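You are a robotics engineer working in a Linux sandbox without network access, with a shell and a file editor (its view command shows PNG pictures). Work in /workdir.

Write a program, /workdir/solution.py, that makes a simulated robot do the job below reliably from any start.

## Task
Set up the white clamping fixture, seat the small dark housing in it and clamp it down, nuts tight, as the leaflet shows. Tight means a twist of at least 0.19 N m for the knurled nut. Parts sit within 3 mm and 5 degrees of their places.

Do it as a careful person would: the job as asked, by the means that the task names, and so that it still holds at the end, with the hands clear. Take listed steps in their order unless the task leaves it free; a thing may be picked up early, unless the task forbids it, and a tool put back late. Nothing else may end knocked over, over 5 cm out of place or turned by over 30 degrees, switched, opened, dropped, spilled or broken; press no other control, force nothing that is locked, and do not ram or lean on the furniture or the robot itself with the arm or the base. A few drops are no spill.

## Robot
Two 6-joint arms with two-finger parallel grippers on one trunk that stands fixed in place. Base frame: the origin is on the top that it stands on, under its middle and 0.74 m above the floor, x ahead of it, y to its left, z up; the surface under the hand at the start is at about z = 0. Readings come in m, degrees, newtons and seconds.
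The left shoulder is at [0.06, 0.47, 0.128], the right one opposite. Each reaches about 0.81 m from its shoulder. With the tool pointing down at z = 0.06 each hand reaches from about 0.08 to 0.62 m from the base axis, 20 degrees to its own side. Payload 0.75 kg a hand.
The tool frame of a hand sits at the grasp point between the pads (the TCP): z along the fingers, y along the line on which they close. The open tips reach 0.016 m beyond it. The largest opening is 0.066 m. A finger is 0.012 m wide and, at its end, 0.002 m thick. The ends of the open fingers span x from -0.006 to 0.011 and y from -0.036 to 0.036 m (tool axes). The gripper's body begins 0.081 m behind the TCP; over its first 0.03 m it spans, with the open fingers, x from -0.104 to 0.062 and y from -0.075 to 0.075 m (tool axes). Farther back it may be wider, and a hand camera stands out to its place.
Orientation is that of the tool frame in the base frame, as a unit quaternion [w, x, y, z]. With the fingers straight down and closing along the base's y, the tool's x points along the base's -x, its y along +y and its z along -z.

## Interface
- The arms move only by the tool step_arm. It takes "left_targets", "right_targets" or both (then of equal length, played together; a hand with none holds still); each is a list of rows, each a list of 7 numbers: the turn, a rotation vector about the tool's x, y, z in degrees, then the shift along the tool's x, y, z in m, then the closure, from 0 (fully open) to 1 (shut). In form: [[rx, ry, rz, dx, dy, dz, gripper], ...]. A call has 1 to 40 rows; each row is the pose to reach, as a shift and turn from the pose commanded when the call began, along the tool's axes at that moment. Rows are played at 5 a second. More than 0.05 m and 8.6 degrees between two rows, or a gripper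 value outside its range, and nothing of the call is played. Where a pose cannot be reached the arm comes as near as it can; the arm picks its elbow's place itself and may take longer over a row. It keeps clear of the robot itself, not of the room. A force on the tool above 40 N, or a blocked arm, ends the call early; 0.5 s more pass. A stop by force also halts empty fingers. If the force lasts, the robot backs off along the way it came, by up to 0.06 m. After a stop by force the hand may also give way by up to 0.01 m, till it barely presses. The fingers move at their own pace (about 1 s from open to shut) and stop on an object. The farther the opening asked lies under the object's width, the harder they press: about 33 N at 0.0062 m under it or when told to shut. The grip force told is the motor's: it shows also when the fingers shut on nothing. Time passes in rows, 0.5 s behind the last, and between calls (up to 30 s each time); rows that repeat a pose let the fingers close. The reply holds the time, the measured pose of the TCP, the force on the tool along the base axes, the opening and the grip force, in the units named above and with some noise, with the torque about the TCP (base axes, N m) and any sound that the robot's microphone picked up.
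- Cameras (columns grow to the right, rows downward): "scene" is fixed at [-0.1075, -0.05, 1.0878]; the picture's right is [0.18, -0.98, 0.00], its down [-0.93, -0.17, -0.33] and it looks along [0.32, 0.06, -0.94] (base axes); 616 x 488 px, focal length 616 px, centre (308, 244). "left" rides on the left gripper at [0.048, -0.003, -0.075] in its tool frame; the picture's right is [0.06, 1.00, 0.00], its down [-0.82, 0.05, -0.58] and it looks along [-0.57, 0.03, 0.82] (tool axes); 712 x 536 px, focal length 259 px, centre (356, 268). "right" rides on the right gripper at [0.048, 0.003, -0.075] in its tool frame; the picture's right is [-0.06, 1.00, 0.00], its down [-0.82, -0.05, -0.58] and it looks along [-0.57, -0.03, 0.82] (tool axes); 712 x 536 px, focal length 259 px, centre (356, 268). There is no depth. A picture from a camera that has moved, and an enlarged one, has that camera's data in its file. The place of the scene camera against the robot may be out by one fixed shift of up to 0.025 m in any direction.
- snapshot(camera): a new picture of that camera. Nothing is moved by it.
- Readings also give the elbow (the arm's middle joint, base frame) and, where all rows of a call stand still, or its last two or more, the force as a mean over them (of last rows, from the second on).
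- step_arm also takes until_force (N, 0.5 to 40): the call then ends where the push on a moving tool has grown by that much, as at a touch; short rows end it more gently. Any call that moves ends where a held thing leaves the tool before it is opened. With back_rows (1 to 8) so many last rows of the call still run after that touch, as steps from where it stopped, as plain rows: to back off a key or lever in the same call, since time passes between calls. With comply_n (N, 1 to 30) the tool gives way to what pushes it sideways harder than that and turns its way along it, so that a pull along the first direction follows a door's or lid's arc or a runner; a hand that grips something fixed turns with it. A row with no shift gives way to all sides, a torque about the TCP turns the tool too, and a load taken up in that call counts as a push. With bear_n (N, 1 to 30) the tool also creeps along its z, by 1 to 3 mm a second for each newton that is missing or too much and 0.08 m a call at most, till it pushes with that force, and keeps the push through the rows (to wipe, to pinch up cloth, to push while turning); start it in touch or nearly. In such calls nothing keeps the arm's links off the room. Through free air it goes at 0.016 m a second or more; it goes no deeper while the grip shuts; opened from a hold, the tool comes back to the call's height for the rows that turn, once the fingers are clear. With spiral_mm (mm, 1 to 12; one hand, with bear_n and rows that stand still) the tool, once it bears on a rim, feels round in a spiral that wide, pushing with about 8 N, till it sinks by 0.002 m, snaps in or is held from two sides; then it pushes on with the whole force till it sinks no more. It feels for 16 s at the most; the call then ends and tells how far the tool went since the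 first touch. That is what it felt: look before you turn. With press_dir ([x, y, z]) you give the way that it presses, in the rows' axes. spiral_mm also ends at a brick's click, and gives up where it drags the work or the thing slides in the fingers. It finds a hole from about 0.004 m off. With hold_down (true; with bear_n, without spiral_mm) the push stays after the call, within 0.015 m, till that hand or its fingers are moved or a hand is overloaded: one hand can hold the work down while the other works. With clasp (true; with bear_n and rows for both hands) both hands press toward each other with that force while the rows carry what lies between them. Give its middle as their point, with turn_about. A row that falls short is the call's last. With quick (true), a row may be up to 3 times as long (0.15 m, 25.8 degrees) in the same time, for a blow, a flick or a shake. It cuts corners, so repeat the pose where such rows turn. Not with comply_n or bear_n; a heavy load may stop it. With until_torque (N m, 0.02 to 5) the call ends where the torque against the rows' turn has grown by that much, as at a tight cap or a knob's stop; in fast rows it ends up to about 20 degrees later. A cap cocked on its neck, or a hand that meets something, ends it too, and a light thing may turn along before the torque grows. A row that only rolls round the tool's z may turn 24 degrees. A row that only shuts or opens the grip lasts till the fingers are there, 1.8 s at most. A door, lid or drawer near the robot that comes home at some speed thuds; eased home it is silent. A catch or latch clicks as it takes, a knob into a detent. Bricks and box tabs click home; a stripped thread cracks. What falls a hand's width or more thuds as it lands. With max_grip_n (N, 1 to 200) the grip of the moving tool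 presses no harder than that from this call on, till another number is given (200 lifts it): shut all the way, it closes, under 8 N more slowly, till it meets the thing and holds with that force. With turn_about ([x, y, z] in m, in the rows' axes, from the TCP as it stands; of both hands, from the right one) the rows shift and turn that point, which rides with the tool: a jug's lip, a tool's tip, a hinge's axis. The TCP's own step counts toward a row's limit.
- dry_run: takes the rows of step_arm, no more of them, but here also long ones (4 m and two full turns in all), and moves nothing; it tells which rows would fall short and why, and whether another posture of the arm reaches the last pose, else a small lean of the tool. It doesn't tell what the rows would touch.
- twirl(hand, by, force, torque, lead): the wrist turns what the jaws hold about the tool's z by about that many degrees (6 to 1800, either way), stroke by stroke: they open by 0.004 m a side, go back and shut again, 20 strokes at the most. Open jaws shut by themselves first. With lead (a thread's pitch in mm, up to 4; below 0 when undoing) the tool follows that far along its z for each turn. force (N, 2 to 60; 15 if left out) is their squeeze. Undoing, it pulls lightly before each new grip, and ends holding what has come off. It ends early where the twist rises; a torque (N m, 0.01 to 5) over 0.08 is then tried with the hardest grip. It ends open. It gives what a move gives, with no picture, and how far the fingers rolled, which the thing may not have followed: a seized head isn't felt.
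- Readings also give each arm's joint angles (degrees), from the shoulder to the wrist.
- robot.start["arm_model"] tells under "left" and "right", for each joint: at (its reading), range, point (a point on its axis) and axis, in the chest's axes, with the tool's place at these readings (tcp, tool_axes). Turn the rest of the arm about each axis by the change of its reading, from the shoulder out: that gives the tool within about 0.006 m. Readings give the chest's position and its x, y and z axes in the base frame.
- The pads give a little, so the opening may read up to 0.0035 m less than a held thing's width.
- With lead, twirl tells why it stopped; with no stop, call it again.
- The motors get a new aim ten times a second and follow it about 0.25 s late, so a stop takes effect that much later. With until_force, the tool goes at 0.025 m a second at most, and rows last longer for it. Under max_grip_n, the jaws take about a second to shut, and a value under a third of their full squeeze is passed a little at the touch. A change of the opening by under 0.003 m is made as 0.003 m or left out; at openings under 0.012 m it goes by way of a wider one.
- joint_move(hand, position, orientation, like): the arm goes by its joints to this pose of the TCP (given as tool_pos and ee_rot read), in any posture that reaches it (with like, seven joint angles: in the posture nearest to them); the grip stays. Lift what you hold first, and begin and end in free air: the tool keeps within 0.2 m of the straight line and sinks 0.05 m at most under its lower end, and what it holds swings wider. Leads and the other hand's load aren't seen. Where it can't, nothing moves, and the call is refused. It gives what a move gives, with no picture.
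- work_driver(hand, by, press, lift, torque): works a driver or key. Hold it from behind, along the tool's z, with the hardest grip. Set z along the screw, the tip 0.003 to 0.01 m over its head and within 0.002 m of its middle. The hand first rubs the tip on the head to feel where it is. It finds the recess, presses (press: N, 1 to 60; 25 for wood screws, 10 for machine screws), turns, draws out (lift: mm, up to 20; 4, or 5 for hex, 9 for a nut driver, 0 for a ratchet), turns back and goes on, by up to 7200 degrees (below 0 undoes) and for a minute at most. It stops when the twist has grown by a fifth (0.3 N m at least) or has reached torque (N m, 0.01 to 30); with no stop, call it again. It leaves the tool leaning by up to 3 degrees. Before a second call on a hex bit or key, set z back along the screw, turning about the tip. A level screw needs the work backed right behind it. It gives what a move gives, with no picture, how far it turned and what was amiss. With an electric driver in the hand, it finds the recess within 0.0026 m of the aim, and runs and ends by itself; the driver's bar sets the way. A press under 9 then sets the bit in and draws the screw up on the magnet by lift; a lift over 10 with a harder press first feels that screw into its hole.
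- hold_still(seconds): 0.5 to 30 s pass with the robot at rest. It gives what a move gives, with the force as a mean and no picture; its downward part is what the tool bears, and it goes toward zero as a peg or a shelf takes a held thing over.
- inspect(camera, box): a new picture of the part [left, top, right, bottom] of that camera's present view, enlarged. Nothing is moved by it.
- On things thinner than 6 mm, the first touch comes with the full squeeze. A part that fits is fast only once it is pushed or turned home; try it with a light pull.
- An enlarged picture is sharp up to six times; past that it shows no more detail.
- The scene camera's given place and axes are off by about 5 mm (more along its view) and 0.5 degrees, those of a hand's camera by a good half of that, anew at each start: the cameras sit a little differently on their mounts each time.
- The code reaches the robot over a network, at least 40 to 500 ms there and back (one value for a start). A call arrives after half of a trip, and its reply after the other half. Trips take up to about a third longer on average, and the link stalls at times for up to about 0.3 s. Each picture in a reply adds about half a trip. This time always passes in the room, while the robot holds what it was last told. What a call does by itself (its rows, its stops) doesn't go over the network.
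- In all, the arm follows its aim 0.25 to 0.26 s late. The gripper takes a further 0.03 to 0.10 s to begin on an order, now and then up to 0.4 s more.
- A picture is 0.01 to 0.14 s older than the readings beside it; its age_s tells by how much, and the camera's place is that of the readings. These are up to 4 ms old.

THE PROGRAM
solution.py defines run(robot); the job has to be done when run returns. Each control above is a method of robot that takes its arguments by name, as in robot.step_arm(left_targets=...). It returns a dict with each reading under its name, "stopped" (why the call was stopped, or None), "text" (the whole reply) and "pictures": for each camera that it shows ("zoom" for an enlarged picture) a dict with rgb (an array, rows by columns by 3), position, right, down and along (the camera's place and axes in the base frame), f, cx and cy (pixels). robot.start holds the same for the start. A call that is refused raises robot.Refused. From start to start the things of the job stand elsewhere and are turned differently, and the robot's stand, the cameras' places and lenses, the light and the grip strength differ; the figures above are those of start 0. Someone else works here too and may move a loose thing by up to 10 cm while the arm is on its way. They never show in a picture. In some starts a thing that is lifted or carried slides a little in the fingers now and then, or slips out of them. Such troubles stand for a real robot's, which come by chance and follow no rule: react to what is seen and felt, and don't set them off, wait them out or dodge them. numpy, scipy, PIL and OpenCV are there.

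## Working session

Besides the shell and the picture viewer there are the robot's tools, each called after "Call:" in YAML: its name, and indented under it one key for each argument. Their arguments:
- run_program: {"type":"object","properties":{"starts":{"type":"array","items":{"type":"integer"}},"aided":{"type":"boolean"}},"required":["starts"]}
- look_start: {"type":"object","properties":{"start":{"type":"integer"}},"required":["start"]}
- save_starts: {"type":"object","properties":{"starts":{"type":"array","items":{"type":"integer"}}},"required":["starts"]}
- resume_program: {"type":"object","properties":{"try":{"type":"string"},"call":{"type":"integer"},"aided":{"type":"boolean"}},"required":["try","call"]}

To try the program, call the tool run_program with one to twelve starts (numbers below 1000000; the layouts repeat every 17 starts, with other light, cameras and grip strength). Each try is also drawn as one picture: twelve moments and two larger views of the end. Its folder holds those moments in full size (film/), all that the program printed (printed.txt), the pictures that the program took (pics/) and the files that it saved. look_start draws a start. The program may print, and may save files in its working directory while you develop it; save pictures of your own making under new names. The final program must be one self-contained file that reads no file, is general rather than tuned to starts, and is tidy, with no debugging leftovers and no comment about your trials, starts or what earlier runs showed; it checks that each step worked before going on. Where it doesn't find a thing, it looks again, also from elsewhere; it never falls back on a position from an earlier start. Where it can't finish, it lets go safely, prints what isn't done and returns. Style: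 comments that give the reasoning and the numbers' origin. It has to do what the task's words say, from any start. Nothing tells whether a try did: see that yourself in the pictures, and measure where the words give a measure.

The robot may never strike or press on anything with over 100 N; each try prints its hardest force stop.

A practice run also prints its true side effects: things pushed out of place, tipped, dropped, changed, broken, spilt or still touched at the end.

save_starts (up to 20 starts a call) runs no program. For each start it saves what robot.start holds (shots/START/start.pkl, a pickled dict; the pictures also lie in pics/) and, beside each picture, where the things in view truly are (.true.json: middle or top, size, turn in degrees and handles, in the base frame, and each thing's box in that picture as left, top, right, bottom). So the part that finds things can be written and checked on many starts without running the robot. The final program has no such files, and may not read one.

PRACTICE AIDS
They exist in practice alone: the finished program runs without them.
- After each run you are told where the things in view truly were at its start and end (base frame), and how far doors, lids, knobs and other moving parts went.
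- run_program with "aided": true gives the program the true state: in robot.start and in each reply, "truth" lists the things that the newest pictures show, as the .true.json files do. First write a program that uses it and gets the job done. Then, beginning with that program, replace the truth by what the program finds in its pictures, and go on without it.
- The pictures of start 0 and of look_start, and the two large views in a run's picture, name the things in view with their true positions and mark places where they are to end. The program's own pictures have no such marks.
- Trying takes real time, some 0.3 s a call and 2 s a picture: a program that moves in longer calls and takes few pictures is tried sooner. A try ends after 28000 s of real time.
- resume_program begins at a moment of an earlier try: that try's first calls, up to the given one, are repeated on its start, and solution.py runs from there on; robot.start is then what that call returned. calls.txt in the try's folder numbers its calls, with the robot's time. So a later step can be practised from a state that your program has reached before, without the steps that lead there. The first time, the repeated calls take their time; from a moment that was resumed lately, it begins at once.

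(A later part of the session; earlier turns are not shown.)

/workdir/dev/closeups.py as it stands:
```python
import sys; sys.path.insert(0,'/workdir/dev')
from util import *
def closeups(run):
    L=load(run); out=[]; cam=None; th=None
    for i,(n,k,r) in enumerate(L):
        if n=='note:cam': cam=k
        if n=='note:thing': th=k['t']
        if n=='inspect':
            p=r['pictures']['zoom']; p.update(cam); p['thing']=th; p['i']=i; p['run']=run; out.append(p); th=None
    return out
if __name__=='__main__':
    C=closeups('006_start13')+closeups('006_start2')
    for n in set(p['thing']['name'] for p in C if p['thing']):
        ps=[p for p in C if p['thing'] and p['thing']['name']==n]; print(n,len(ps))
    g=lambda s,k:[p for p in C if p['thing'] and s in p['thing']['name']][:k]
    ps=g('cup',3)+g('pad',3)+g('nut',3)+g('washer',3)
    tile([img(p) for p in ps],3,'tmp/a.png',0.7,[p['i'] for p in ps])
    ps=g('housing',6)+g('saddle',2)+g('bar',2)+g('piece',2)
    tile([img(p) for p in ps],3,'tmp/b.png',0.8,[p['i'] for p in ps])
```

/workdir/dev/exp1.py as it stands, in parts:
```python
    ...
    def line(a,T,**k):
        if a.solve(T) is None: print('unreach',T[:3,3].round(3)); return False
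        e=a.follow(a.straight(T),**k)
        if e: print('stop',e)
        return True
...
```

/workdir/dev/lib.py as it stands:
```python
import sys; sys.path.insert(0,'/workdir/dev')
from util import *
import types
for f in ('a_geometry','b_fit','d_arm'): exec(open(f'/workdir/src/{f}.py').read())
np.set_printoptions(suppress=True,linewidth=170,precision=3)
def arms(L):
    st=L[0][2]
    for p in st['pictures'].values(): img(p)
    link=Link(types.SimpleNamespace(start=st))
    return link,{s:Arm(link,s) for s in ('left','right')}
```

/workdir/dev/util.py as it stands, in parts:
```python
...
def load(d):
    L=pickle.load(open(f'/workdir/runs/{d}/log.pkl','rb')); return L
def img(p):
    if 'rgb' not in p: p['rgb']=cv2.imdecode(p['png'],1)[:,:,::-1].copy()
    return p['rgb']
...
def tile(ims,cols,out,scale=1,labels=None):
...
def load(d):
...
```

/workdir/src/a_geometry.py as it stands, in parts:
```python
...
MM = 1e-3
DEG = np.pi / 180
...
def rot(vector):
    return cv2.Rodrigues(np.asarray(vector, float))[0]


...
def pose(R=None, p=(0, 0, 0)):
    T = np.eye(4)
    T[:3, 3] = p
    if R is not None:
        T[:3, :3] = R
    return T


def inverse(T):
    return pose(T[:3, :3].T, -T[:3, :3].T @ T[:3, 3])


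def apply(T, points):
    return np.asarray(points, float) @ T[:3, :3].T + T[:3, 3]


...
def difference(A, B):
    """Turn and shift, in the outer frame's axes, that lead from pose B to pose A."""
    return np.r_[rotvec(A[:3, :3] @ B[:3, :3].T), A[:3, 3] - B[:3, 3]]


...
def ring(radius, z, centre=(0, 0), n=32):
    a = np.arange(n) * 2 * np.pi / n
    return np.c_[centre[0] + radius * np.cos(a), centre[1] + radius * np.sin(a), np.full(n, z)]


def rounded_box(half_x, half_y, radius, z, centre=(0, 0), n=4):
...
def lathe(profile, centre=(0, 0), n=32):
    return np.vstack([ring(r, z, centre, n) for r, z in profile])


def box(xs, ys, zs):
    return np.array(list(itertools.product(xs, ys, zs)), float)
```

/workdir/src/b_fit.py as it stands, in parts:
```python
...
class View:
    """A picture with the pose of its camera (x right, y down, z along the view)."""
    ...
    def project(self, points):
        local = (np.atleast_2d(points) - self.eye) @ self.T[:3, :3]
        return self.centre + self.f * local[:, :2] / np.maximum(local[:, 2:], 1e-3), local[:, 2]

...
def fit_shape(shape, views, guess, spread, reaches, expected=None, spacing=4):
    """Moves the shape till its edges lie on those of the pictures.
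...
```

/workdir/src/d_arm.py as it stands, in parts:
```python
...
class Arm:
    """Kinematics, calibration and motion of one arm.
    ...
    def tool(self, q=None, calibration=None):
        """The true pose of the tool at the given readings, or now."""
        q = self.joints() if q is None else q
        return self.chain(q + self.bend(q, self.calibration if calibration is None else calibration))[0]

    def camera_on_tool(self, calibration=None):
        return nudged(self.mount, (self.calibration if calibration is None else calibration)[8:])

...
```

```bash
cd /workdir; cat > dev/ramp.py <<'EOF'
from lib import *
for run in ('006_start13','006_start2'):
    L=load(run); R=[k for n,k,r in L if n=='note:ramp']
    for b in range(0,len(R),35):
        rs=R[b:b+35]; aim=np.array([r['aim'] for r in rs])/DEG; q=np.array([r['q'] for r in rs])/DEG
        e=aim-q
        print(run,rs[0]['side'],q[0].round(0),'\n  up',e[32:35].mean(0).round(2),e[32:35].std(0).round(2),'dn',e[18:21].mean(0).round(2),e[18:21].std(0).round(2))
        if b==0 and run=='006_start13': print(np.c_[aim-aim[0],q-q[0]].round(2))
EOF
python dev/ramp.py
python - <<'EOF'
import sys; sys.path.insert(0,'/workdir/dev')
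from closeups import *
C=[p for p in closeups('006_start13') if p['thing'] is None]
print(len(C)); tile([img(p) for p in C[:14]],4,'tmp/a.png',0.6,[p['i'] for p in C])
EOF
```

```text
006_start13 left [-55.  12.  77.  -1.  92. -53.] 
  up [ 0.01  1.   -0.21  0.65 -0.07 -0.45] [0.02 0.03 0.03 0.06 0.04 0.1 ] dn [-0.54 -0.25  0.75  0.27 -0.5  -1.05] [0.08 0.09 0.06 0.2  0.06 0.11]
[[ 0.    0.    0.    0.    0.    0.    0.    0.    0.    0.    0.    0.  ]
 [ 0.2   0.2  -0.2   0.2   0.2   0.2   0.01  0.22 -0.03  0.28  0.36  0.01]
 [ 0.4   0.4  -0.4   0.4   0.4   0.4   0.05  0.26 -0.04  0.56  0.48  0.09]
 [ 0.6   0.6  -0.6   0.6   0.6   0.6   0.18  0.27 -0.05  0.61  0.44  0.2 ]
 [ 0.8   0.8  -0.8   0.8   0.8   0.8   0.34  0.69 -0.25  0.88  0.93  0.32]
 [ 1.    1.   -1.    1.    1.    1.    0.71  0.81 -0.31  1.08  0.96  0.61]
 [ 1.2   1.2  -1.2   1.2   1.2   1.2   0.85  1.02 -0.52  1.27  1.15  0.79]
 [ 1.    1.   -1.    1.    1.    1.    0.85  1.06 -0.56  1.27  1.15  0.79]
 [ 0.8   0.8  -0.8   0.8   0.8   0.8   0.86  1.05 -0.54  1.1   0.78  0.79]
 [ 0.6   0.6  -0.6   0.6   0.6   0.6   0.77  1.05 -0.55  1.11  0.78  0.69]
 [ 0.4   0.4  -0.4   0.4   0.4   0.4   0.62  1.03 -0.55  0.69  0.76  0.51]
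 [ 0.2   0.2  -0.2   0.2   0.2   0.2   0.46  1.02 -0.5   0.56  0.48  0.39]
 [ 0.    0.    0.    0.    0.    0.    0.24  1.01 -0.4   0.55  0.39  0.11]
 [-0.2  -0.2   0.2  -0.2  -0.2  -0.2  -0.09  1.   -0.24  0.46  0.25 -0.03]
 [-0.4  -0.4   0.4  -0.4  -0.4  -0.4  -0.22  0.6   0.21  0.08 -0.21 -0.1 ]
 [-0.6  -0.6   0.6  -0.6  -0.6  -0.6  -0.47  0.38  0.54  0.1  -0.36 -0.38]
 [-0.8  -0.8   0.8  -0.8  -0.8  -0.8  -0.6   0.23  0.65 -0.23 -0.67 -0.49]
 [-1.   -1.    1.   -1.   -1.   -1.   -0.97  0.15  0.68 -0.22 -0.71 -0.88]
 [-1.2  -1.2   1.2  -1.2  -1.2  -1.2  -1.07 -0.24  1.04 -0.61 -1.05 -1.02]
 [-1.4  -1.4   1.4  -1.4  -1.4  -1.4  -1.43 -0.28  1.08 -0.63 -1.15 -1.34]
 [-1.6  -1.6   1.6  -1.6  -1.6  -1.6  -1.45 -0.44  1.34 -1.31 -1.31 -1.69]
 [-1.4  -1.4   1.4  -1.4  -1.4  -1.4  -1.46 -0.44  1.33 -1.32 -1.24 -1.69]
 [-1.2  -1.2   1.2  -1.2  -1.2  -1.2  -1.48 -0.48  1.38 -0.89 -1.21 -1.7 ]
 [-1.   -1.    1.   -1.   -1.   -1.   -1.47 -0.52  1.38 -0.84 -0.93 -1.69]
 [-0.8  -0.8   0.8  -0.8  -0.8  -0.8  -1.13 -0.49  1.29 -0.8  -0.6  -1.42]
 [-0.6  -0.6   0.6  -0.6  -0.6  -0.6  -1.04 -0.49  1.26 -0.39 -0.53 -1.33]
 [-0.4  -0.4   0.4  -0.4  -0.4  -0.4  -0.85 -0.48  1.08 -0.29 -0.43 -1.2 ]
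 [-0.2  -0.2   0.2  -0.2  -0.2  -0.2  -0.64 -0.26  0.78  0.07 -0.06 -1.03]
 [ 0.    0.    0.    0.    0.    0.   -0.49 -0.19  0.66  0.08  0.05 -0.91]
 [ 0.2   0.2  -0.2   0.2   0.2   0.2  -0.39  0.1   0.34  0.45  0.33 -0.29]
 [ 0.4   0.4  -0.4   0.4   0.4   0.4  -0.02  0.13  0.29  0.48  0.35  0.1 ]
 [ 0.6   0.6  -0.6   0.6   0.6   0.6   0.12  0.3   0.24  0.79  0.46  0.22]
 [ 0.8   0.8  -0.8   0.8   0.8   0.8   0.35  0.61 -0.06  1.01  0.63  0.39]
 [ 1.    1.   -1.    1.    1.    1.    0.52  0.81 -0.33  1.09  0.84  0.41]
 [ 1.2   1.2  -1.2   1.2   1.2   1.2   0.73  1.07 -0.47  1.41  0.95  0.57]]
006_start13 left [-32. -18. 138.  -2.  61. -29.] 
  up [-0.67  0.77 -0.15  1.53 -0.15 -1.7 ] [0.09 0.16 0.09 0.09 0.09 0.08] dn [-1.01  0.14  0.72  0.97 -0.44 -2.05] [0.1  0.1  0.07 0.09 0.08 0.05]
006_start13 right [57. 12. 78. -1. 91. 57.] 
  up [ 0.82  1.35 -1.08 -0.49  0.44  1.29] [0.04 0.12 0.24 0.07 0.24 0.04] dn [ 0.27  0.14 -0.08 -0.75  0.15  0.72] [0.06 0.18 0.16 0.08 0.19 0.07]
006_start13 right [ 33. -18. 138.  -0.  60.  32.] 
  up [ 1.36  0.94 -0.79 -1.33  0.51  2.52] [0.11 0.1  0.17 0.11 0.14 0.34] dn [ 0.95  0.06  0.28 -1.71  0.38  2.2 ] [0.08 0.05 0.02 0.02 0.06 0.09]
006_start2 left [-57.  11.  78.   2.  89. -56.] 
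  up [-0.1   1.96 -1.4   0.84  0.54  0.4 ] [0.08 0.11 0.09 0.12 0.09 0.09] dn [-0.69  0.7  -0.33  0.58  0.1  -0.33] [0.02 0.06 0.05 0.06 0.06 0.01]
006_start2 left [-34. -20. 139.   1.  59. -31.] 
  up [-0.34  1.86 -1.44  1.94  0.49 -0.74] [0.08 0.03 0.04 0.15 0.03 0.05] dn [-0.77  1.07 -0.32  1.59  0.13 -1.27] [0.03 0.08 0.08 0.1  0.07 0.08]
006_start2 right [58. 13. 78. -1. 89. 56.] 
  up [-0.14 -0.02 -0.13  0.47 -0.14  0.33] [0.07 0.05 0.15 0.12 0.09 0.1 ] dn [-0.63 -1.21  0.67 -0.12 -0.4   0.1 ] [0.06 0.09 0.06 0.1  0.07 0.02]
006_start2 right [ 34. -18. 140.  -1.  58.  33.] 
  up [ 0.05  0.12 -0.27  0.03  0.15  0.63] [0.07 0.01 0.03 0.14 0.07 0.08] dn [-0.23 -0.52  0.63 -0.5  -0.01  0.84] [0.03 0.1  0.08 0.12 0.18 0.09]
28
```

View /workdir/tmp/a.png

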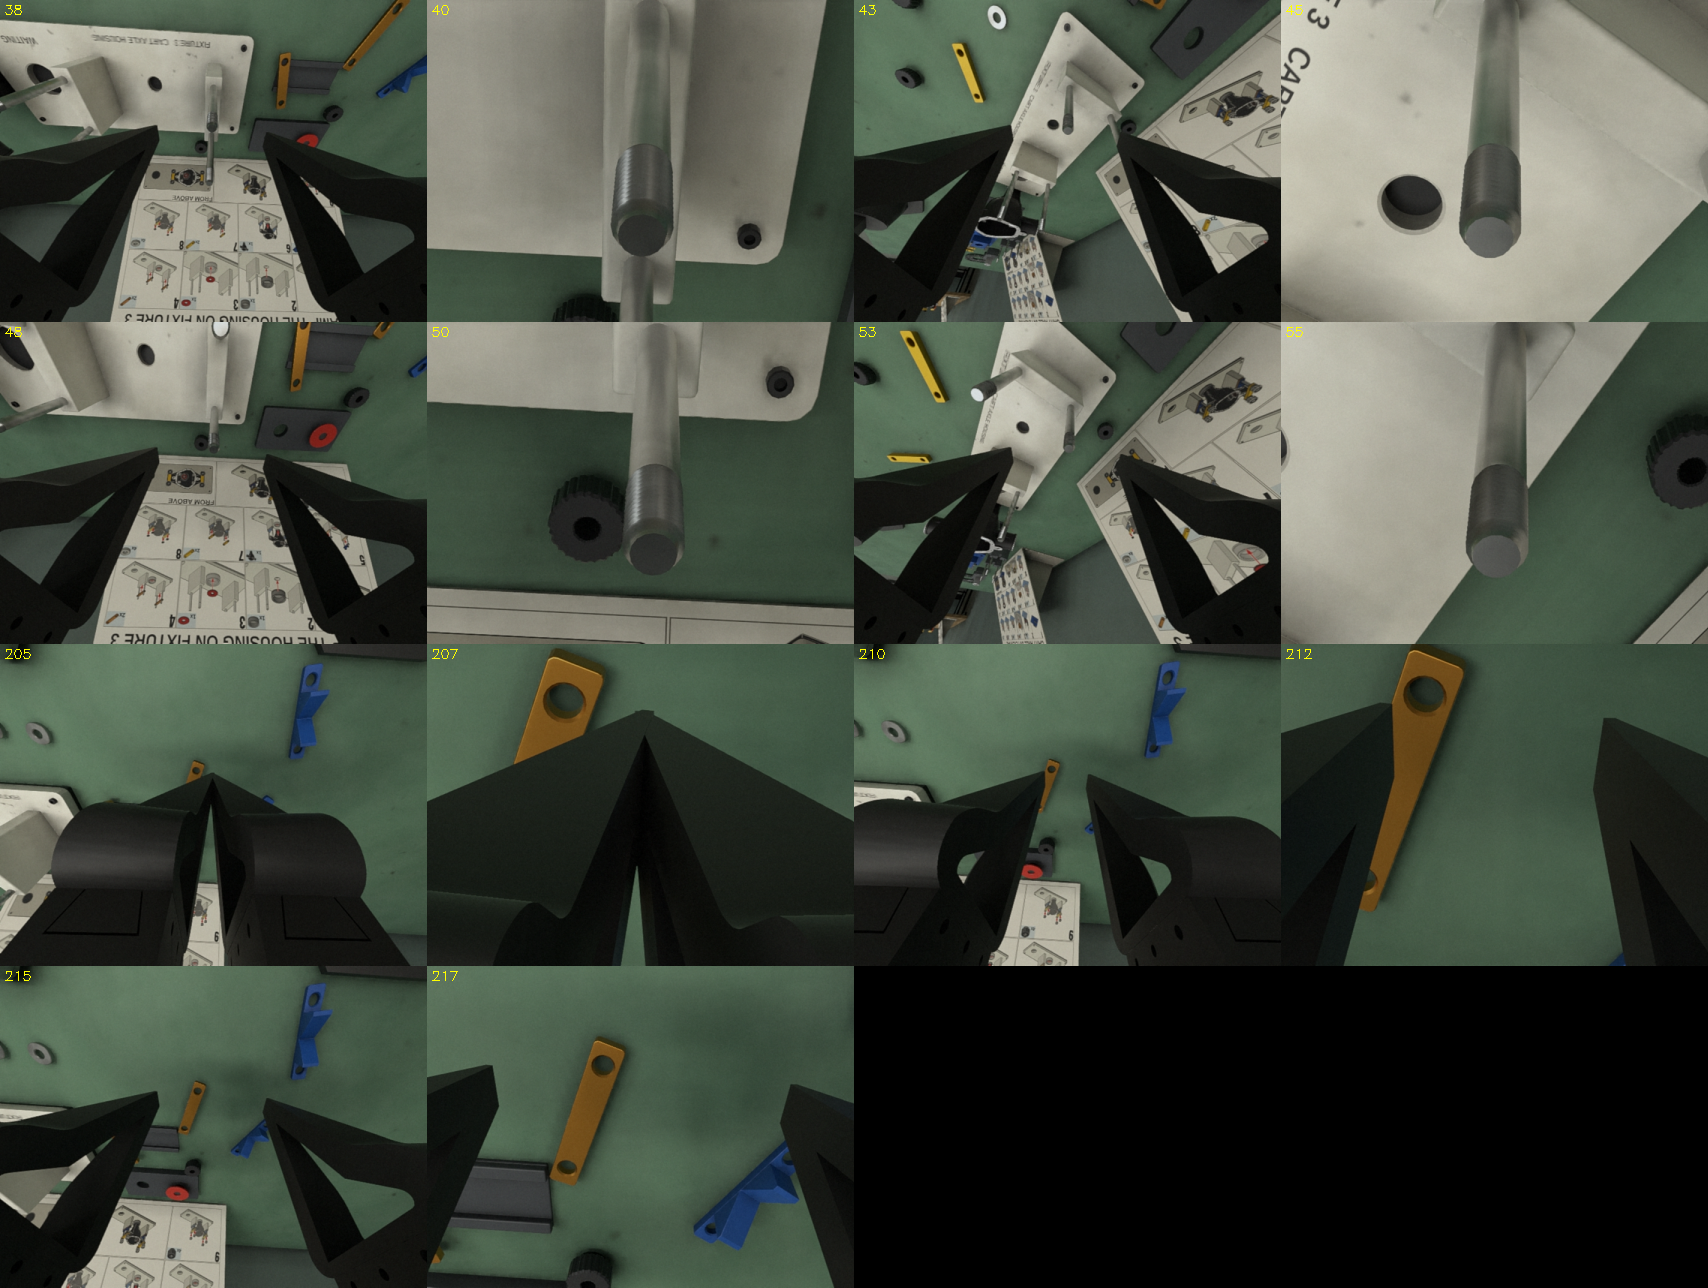

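```bash
cd /workdir; python - <<'EOF'
import json,numpy as np
np.set_printoptions(suppress=True,linewidth=170,precision=3)
for s in range(17):
    T={}
    for c in ('scene','left','right'):
        for t in json.load(open(f'shots/{s}/pics/000_{c}.true.json'))['things']: T[t['name']]=t
    p=np.array(T['nose pad']['centre']); h=T['small axle housing']
    print(s,p,np.array(h['centre'])-p,h['yaw'],h['tilt'],h['foot_top_z'],T['locating cup']['centre'],T['locating cup']['tilt'])
EOF
cat > dev/cal2.py <<'EOF'
from lib import *
from closeups import closeups
def calibrated(run):
    L=load(run); link,A=arms(L)
    cal=[k for n,k,r in L if n=='note:cal']; F=cal[0]['F']
    def res(x):
        TF=pose(rot(x[31]*Z),F+x[28:31]); out=[]
        for j,c in enumerate(cal):
            a=A[c['side']]; k=x[14*j:14*j+14]
            for q,C in c['obs']: out.append(difference(a.tool(q,k)@a.camera_on_tool(k)@C,TF)/np.r_[[.15*DEG]*3,[.5*MM]*3])
        return np.concatenate(out+[x[:14]/Arm.SPREAD,x[14:28]/Arm.SPREAD,x[28:32]/.03])
    x=least_squares(res,np.zeros(32),x_scale=np.r_[Arm.SPREAD,Arm.SPREAD,[.01]*4],loss='soft_l1').x
    for j,c in enumerate(cal): A[c['side']].calibration=x[14*j:14*j+14]
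    C=closeups(run)
    for p in C:
        a=A[p['side']]; p['tool']=a.tool(p['q']); p['T']=p['tool']@a.camera_on_tool(); img(p)
    return C,pose(rot(x[31]*Z),F+x[28:31]),A
def rectify(v,T,half,ppm,z=0):
    hx,hy=half; xs=(np.arange(int(2*hx*ppm))+.5)/ppm-hx; ys=hy-(np.arange(int(2*hy*ppm))+.5)/ppm
    gx,gy=np.meshgrid(xs,ys); P=np.c_[gx.ravel(),gy.ravel(),np.full(gx.size,z)]*MM
    u,_=v.project(apply(T,P)); return cv2.remap(v.rgb,u.reshape(*gx.shape,2).astype(np.float32),None,cv2.INTER_LINEAR)
if __name__=='__main__':
    S=Shape
    sh={'locating cup':S([(lathe([(27,8),(27,28)]),S.UNSEEN)],[(ring(26.2,29),Z,S.ANY),(ring(22,29),Z,S.ANY)]),
        'thick washer':S([(lathe([(11,0),(11,4.5)]),S.UNSEEN)],[(ring(10.7,5),Z,S.ANY),(ring(4.7,5),Z,S.ANY)]),
        'knurled nut':S([(lathe([(12.5,0),(12.5,18)]),S.UNSEEN)],[(ring(12.5,19),Z,S.ANY),(ring(4.6,19),Z,S.BRIGHT*0+S.DARK)]),
        'clamp bar':S([(np.vstack([rounded_box(7,39,2,z) for z in (0,12)]),S.ANY)],[(ring(4.5,12,(0,y)),Z,S.ANY) for y in (-29,29)])}
    for run in ('006_start13','006_start2'):
        C,TF,A=calibrated(run); print(run,TF[:3,3])
        for n,s in sh.items():
            for side in ('left','right'):
                ps=[p for p in C if p['thing'] and p['thing']['name']==n and p['side']==side]
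                if len(ps)<3: continue
                t=ps[0]['thing']; T0=pose(rot(t['yaw']*DEG*Z),[*t['centre'][:2],0]); vs=[View(p,p['T']) for p in ps]
                f=fit_shape(s,vs,T0,[1e-3,1e-3,.02,.01,.01,.01],(50,40,30,20,12,8,6))
                print(n,side,len(ps),round(f.support,2),t['centre'],(f.T[:3,3]-T0[:3,3])/MM)
EOF
python dev/cal2.py
```

```text
0 [0.4   0.095 0.024] [-0.091 -0.417  0.044] 0.0 0 [0.008, 0.128] [0.271, 0.327, 0.015] 0
1 [0.35  0.095 0.024] [-0.091 -0.417  0.044] 0.0 0 [0.008, 0.128] [0.113, 0.151, 0.015] 0
2 [0.45  0.095 0.024] [-0.091 -0.417  0.044] 0.0 0 [0.008, 0.128] [0.206, -0.048, 0.015] 0
3 [0.45  0.195 0.024] [-0.076 -0.493  0.036] -34.0 0 [0.0, 0.12] [0.174, 0.196, 0.015] 0
4 [0.45  0.145 0.024] [-0.091 -0.417  0.044] 0.0 0 [0.008, 0.128] [0.243, -0.055, 0.015] 0
5 [0.45  0.145 0.024] [-0.091 -0.417  0.044] 0.0 0 [0.008, 0.128] [0.224, 0.228, 0.015] 0
6 [0.4   0.145 0.024] [-0.091 -0.417  0.044] 0.0 0 [0.008, 0.128] [0.264, 0.277, 0.015] 0
7 [0.45  0.195 0.024] [-0.091 -0.417  0.044] 0.0 0 [0.008, 0.128] [0.482, 0.022, 0.015] 0
8 [0.45  0.095 0.024] [-0.091 -0.417  0.044] 0.0 0 [0.008, 0.128] [0.478, -0.053, 0.015] 0
9 [0.45  0.095 0.024] [-0.091 -0.417  0.044] 0.0 0 [0.008, 0.128] [0.17, 0.121, 0.015] 0
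10 [ 0.45  -0.005  0.024] [-0.091 -0.417  0.044] 0.0 0 [0.008, 0.128] [0.063, -0.165, 0.015] 0
11 [0.45  0.195 0.024] [-0.041 -0.499  0.036] 8.0 0 [0.0, 0.12] [0.33, 0.33, 0.015] 0
12 [0.45  0.195 0.024] [-0.091 -0.417  0.044] 0.0 0 [0.008, 0.128] [0.455, 0.301, 0.015] 0
13 [0.45  0.295 0.024] [-0.083 -0.498  0.036] 11.0 0 [0.0, 0.12] [0.153, 0.169, 0.015] 0
14 [0.45  0.195 0.024] [-0.091 -0.417  0.044] 0.0 0 [0.008, 0.128] [0.332, 0.272, 0.015] 0
15 [0.45  0.195 0.024] [-0.091 -0.417  0.044] 0.0 0 [0.008, 0.128] [0.262, -0.037, 0.015] 0
16 [0.45  0.195 0.024] [-0.045 -0.517  0.036] -154.0 0 [0.0, 0.12] [0.392, 0.3, 0.015] 0
006_start13 [0.373 0.039 0.005]
locating cup left 6 0.76 [0.153, 0.169, 0.015] [3.742 0.218 1.556]
thick washer left 6 0.59 [0.238, 0.161, 0.003] [ 3.245 -0.665  0.598]
knurled nut left 6 0.52 [0.395, 0.322, 0.01] [ 4.572 -1.603  0.875]
clamp bar left 6 0.97 [0.221, 0.027, 0.006] [2.872 0.032 0.662]
clamp bar right 6 0.94 [0.193, -0.164, 0.006] [1.839 2.729 0.917]
006_start2 [ 0.365 -0.162  0.005]
locating cup right 6 0.3 [0.206, -0.048, 0.015] [-1.554  0.623 -2.541]
knurled nut left 6 0.54 [0.229, 0.201, 0.01] [-3.397 -1.928 -1.836]
knurled nut right 6 0.47 [0.257, -0.119, 0.01] [-3.69  -0.085  0.237]
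clamp bar right 5 0.93 [0.171, -0.312, 0.006] [-4.476  1.088 -1.275]
```

```bash
cd /workdir; cat > dev/meas1.py <<'EOF'
from cal2 import *
S=Shape
C,TF,A=calibrated('006_start13')
def grid(im,half,ppm,step=5):
    im=im.copy()
    for k in range(-100,101,step):
        c=(255,255,0) if k%10==0 else (0,200,255)
        x=int(round((k+half[0])*ppm)); y=int(round((half[1]-k)*ppm)); o=im.copy()
        cv2.line(o,(x,0),(x,9999),c,1); cv2.line(o,(0,y),(9999,y),c,1); im=cv2.addWeighted(im,.7,o,.3,0)
    return im
def bright(im): return (255*np.clip(im/np.percentile(im,99),0,1)**.7).astype(np.uint8)
sh={'locating cup':(S([(lathe([(27,10),(27,28)]),S.UNSEEN)],[(ring(27,29),Z,S.ANY)]),29,30),
    'thick washer':(S([(lathe([(11,0),(11,4.5)]),S.UNSEEN)],[(ring(10.7,5),Z,S.ANY)]),5,15),
    'knurled nut':(S([(lathe([(12.5,0),(12.5,18)]),S.UNSEEN)],[(ring(12.5,19),Z,S.ANY),(ring(4.6,19),Z,S.DARK)]),19,15)}
ims=[]
for n,(s,z,h) in sh.items():
    ps=[p for p in C if p['thing'] and p['thing']['name']==n]; t=ps[0]['thing']; T0=pose(None,[t['centre'][0]+.0035,t['centre'][1],0.001])
    for p in ps[:4]:
        v=View(p,p['T']); f=fit_shape(s,[v],T0,[1e-4,1e-4,1e-4,.01,.01,1e-5],(30,20,12,8,6,4))
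        ims.append(grid(bright(rectify(v,f.T,(h,h),210/h,z)),(h,h),210/h))
tile(ims,4,'tmp/a.png')
sh={'clamp bar':(S([(np.vstack([rounded_box(7,39,2,z) for z in (0,12)]),S.ANY)],[(ring(4.5,12,(0,y)),Z,S.ANY) for y in (-29,29)]),[12]),
'brass packing piece':(S([(np.vstack([rounded_box(7,39,2,z) for z in (0,6)]),S.ANY)],[(ring(4.5,6,(0,y)),Z,S.ANY) for y in (-29,29)]),[6]),
'vee saddle':(S([(np.vstack([rounded_box(7,39,2,z) for z in (0,6)]),S.ANY),(box((-7,7),(-22,22),(0,24)),S.UNSEEN)],[(ring(4.5,6,(0,y)),Z,S.ANY) for y in (-29,29)]),[6,24])}
ims=[]
for n,(s,zs) in sh.items():
    ps=[p for p in C if p['thing'] and p['thing']['name']==n]; t=ps[0]['thing']; T0=pose(rot(t['yaw']*DEG*Z),[t['centre'][0]+.0035,t['centre'][1],t['foot_top_z'][0]+0.001])
    vs=[View(p,p['T']) for p in ps if p['thing']['centre']==t['centre']]
    f=fit_shape(s,vs,T0,[.01,.01,.02,.01,.01,.002],(30,20,12,8,6,4)); print(n,f.support,f.T[:3,3])
    for v in vs[:2]:
        g=fit_shape(s,[v],f.T,[1e-3,1e-3,.02,.002,.002,1e-5],(8,6,4))
        for z in zs: ims.append(grid(bright(rectify(v,g.T@pose(rot(np.pi/2*Z)),(42,12),10,z)),(42,12),10))
    if 'vee' in n:
        for v in vs:
            e=apply(inverse(f.T),v.eye); sgn=np.sign(e[0]); print(e)
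            ims.append(grid(bright(rectify(v,f.T@pose(np.c_[Y,Z,X],[sgn*.007,0,.012]),(42,12),10,0)),(42,12),10))
tile(ims,2,'tmp/b.png')
EOF
python dev/meas1.py
```

```text
clamp bar 0.8327365728900256 [0.224 0.027 0.001]
brass packing piece 0.7068252326783868 [0.357 0.219 0.008]
vee saddle 0.7706766917293233 [ 0.212  0.432 -0.001]
[-0.005 -0.023  0.15 ]
[-0.04  -0.02   0.142]
[ 0.012 -0.059  0.141]
[ 0.012 -0.059  0.141]
[-0.027 -0.055  0.14 ]
```

View /workdir/tmp/a.png

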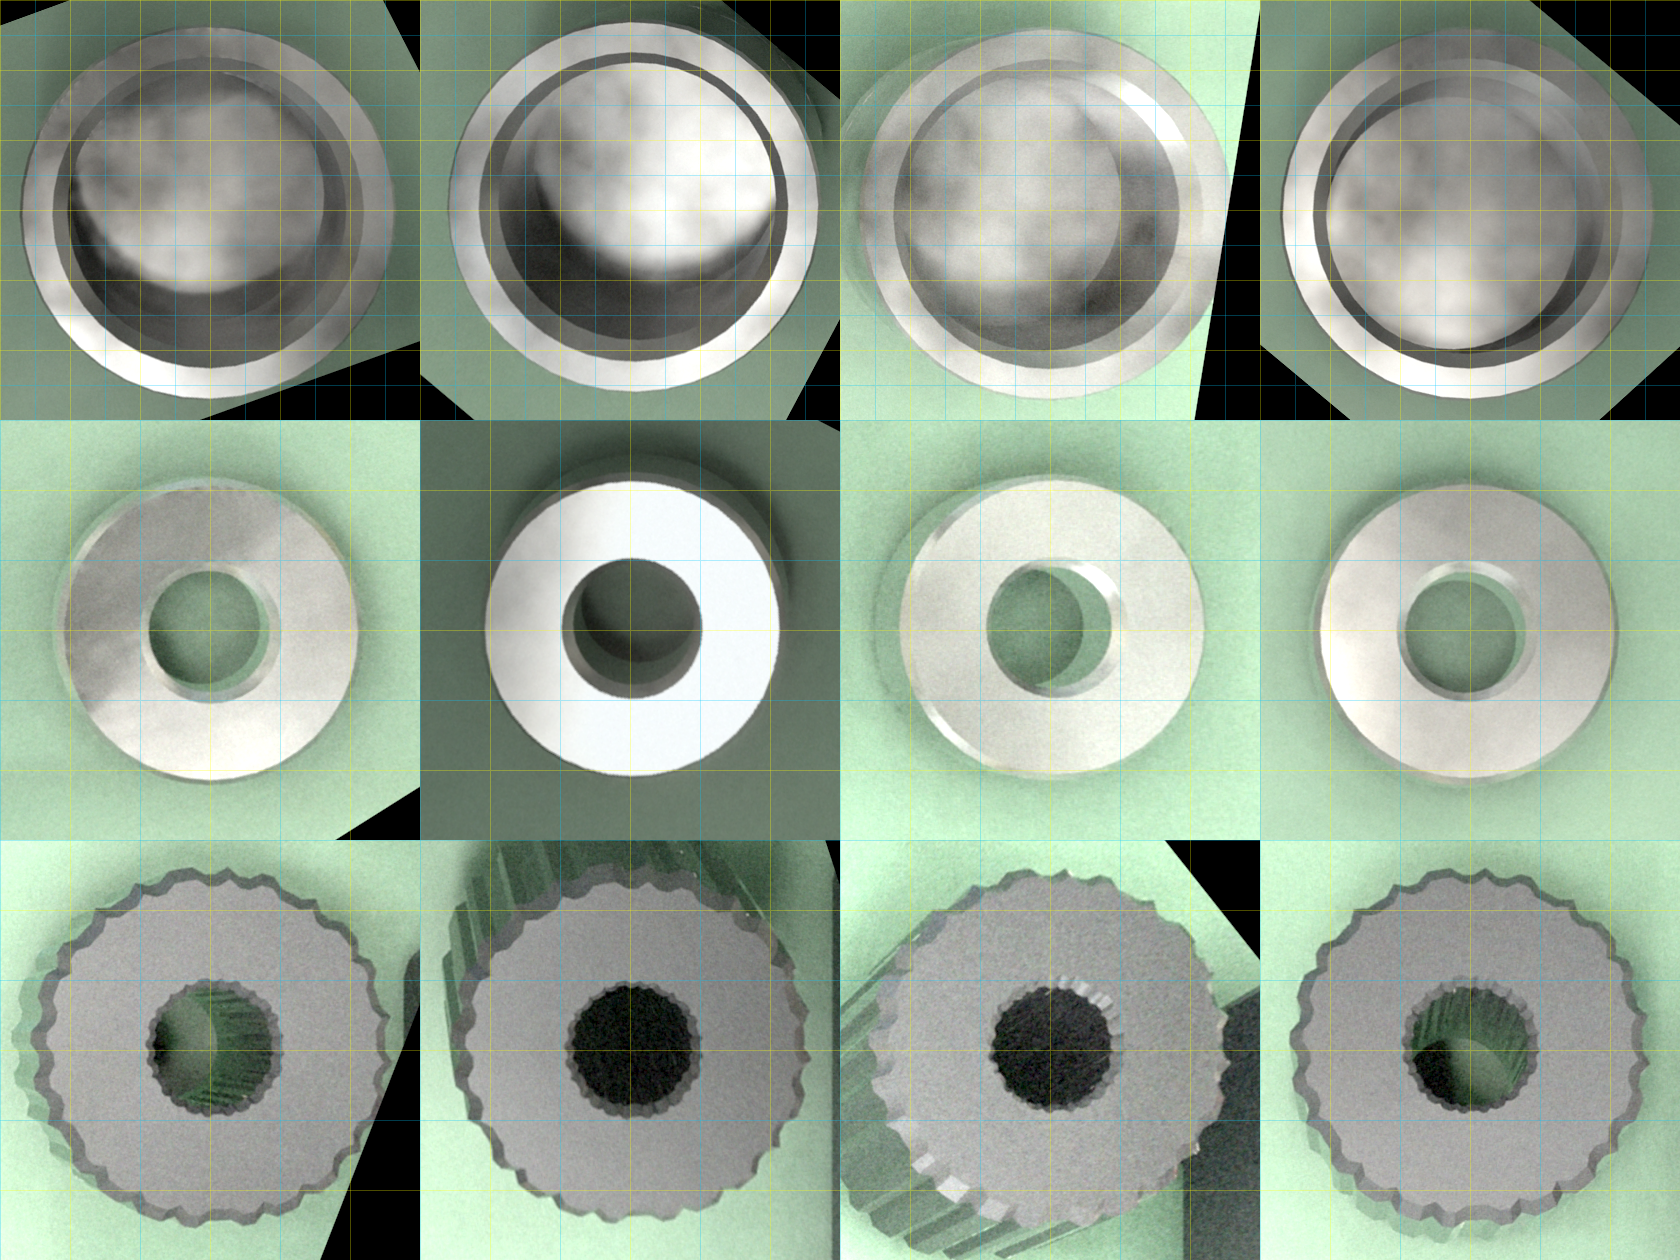

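View /workdir/tmp/b.png

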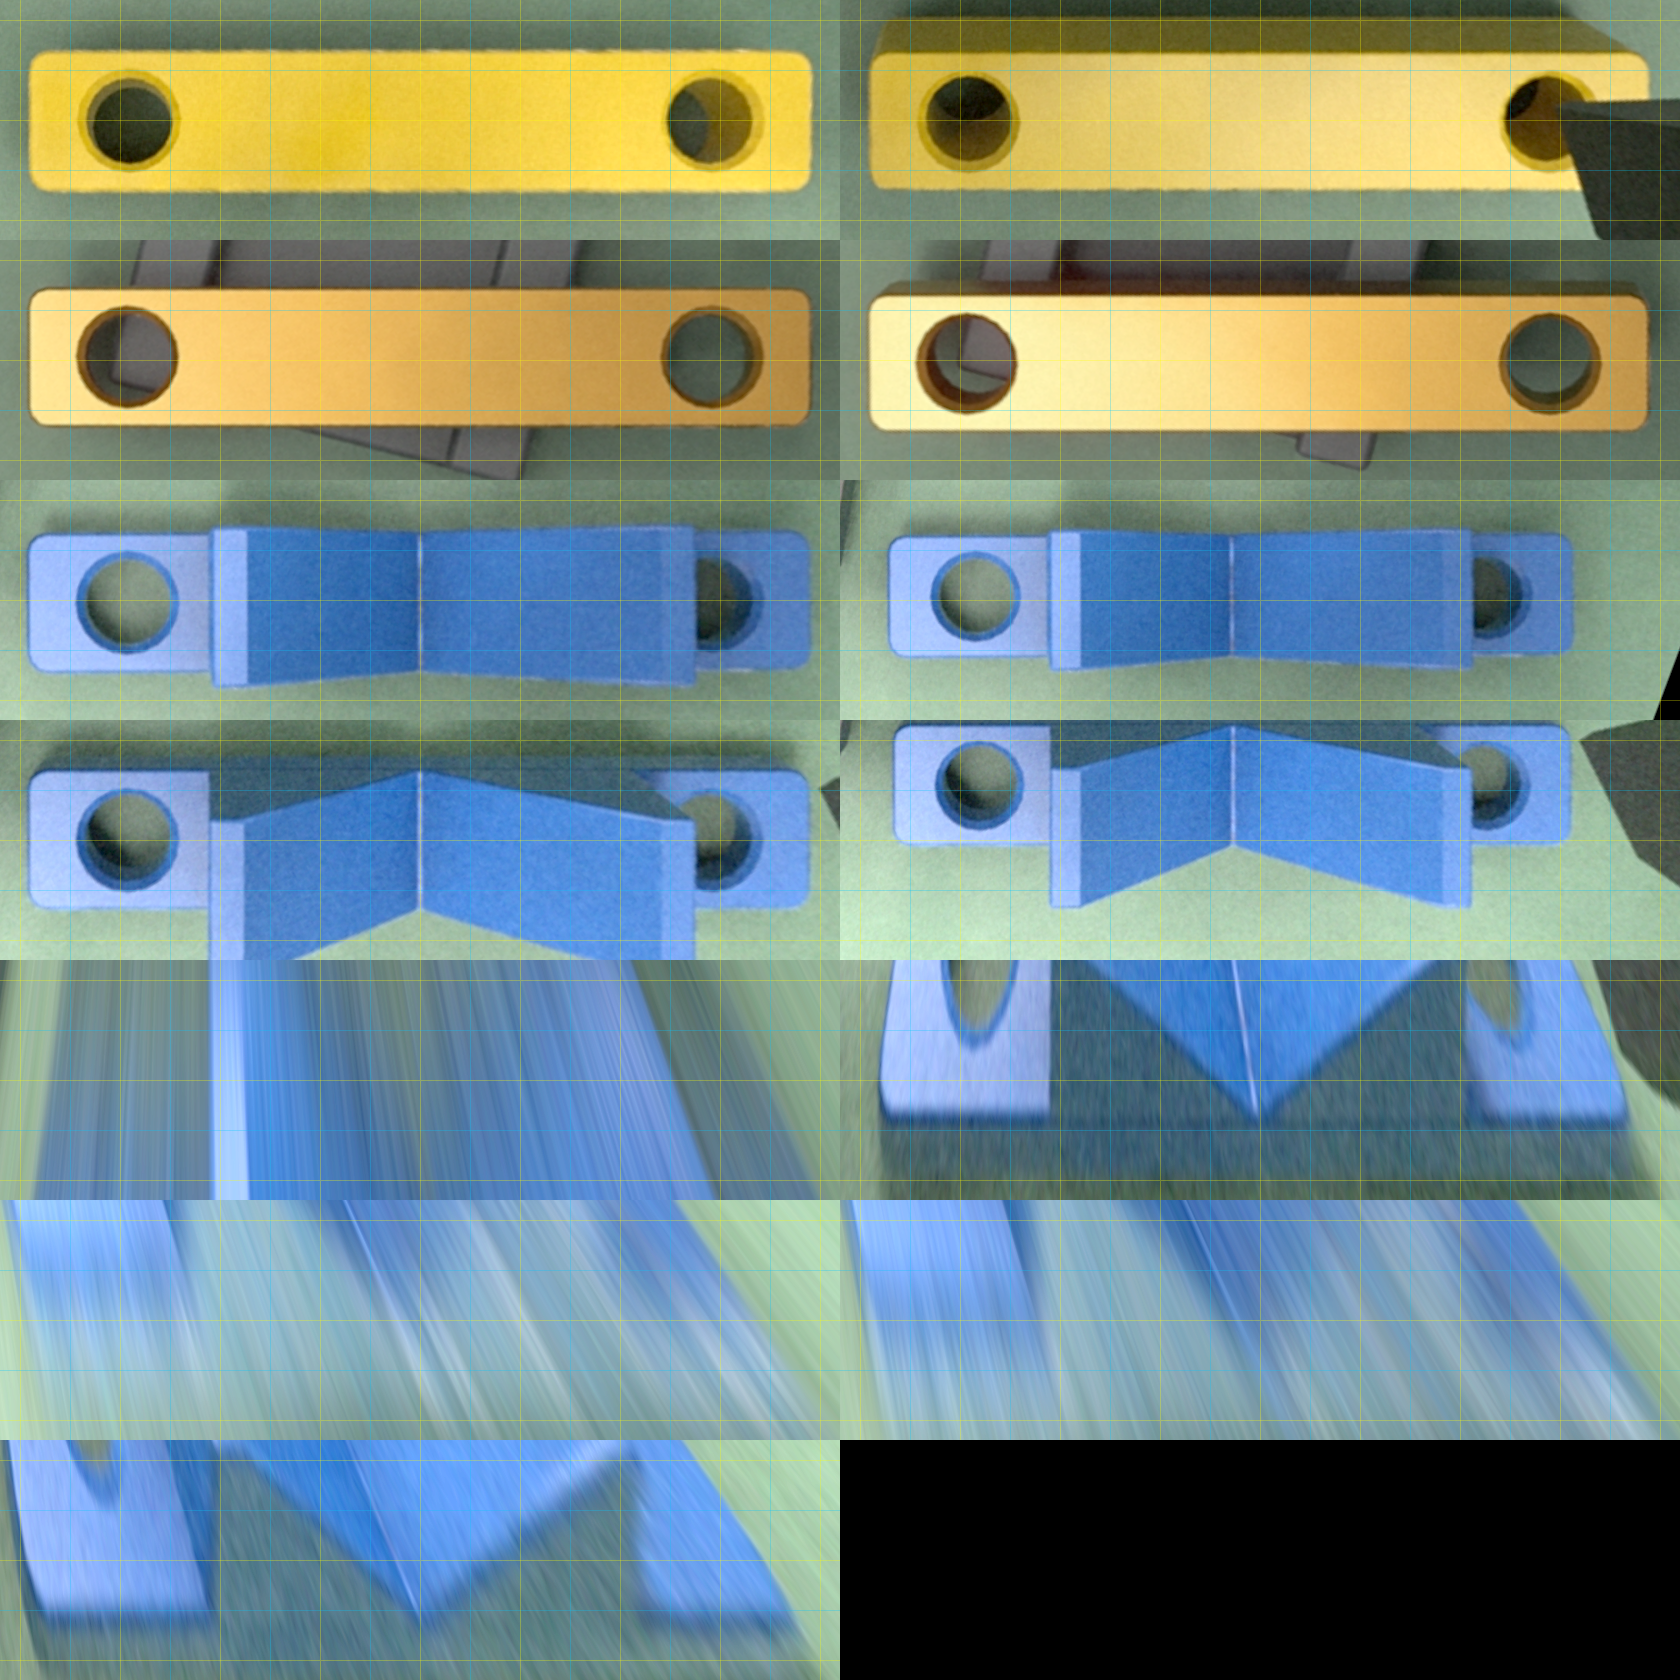

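```bash
cd /workdir; cat > dev/meas2.py <<'EOF'
from cal2 import *
S=Shape
def grid(im,half,ppm,step=10):
    im=im.copy()
    for k in range(-100,101,step):
        c=(255,255,0) if k%50==0 else (0,200,255)
        x=int(round((k+half[0])*ppm)); y=int(round((half[1]-k)*ppm)); o=im.copy()
        cv2.line(o,(x,0),(x,9999),c,1); cv2.line(o,(0,y),(9999,y),c,1); im=cv2.addWeighted(im,.7,o,.3,0)
    return im
C,TF,A=calibrated('006_start13')
ps=[p for p in C if p['thing'] and 'housing' in p['thing']['name']]; t=ps[0]['thing']; print(t)
T0=pose(rot(t['yaw']*DEG*Z),[t['centre'][0]+.002,t['centre'][1]+.002,0.001])
vs=[View(p,p['T']) for p in ps]
for z in np.arange(116,124,1.):
    R=np.array([rectify(v,T0,(95,95),2,z).mean(2) for v in vs]); R/=np.percentile(R,98,axis=(1,2))[:,None,None]
    print(z,np.abs(R-np.median(R,0))[:,90:290,90:290].mean())
g=lambda im:(255*(im/255.)**.55).astype(np.uint8)
R=[rectify(v,T0,(95,95),8,120) for v in vs]
cv2.imwrite('tmp/a.png',grid(g(np.median(R,0)),(95,95),8)[:,:,::-1])
tile([grid(g(rectify(v,T0,(95,95),3,102)),(95,95),3) for v in vs],3,'tmp/b.png')
print([apply(inverse(T0),v.eye).round(3) for v in vs])
EOF
python dev/meas2.py
```

```text
{'name': 'small axle housing', 'centre': [0.367, -0.203, 0.06], 'size': [0.168, 0.102, 0.12], 'yaw': 11.0, 'tilt': 0, 'foot_top_z': [0.0, 0.12]}
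116.0 0.08453960008086148
117.0 0.07994469762089536
118.0 0.07524463194591892
119.0 0.07222883419648676
120.0 0.07573828791101278
121.0 0.08216392690618861
122.0 0.0885291822286033
123.0 0.0943520657250518
[array([-0.011,  0.003,  0.288]), array([-0.063,  0.036,  0.276]), array([-0.014, -0.069,  0.272]), array([-0.003, -0.015,  0.286]), array([-0.001,  0.008,  0.285]), array([-0.115, -0.059,  0.249])]
```

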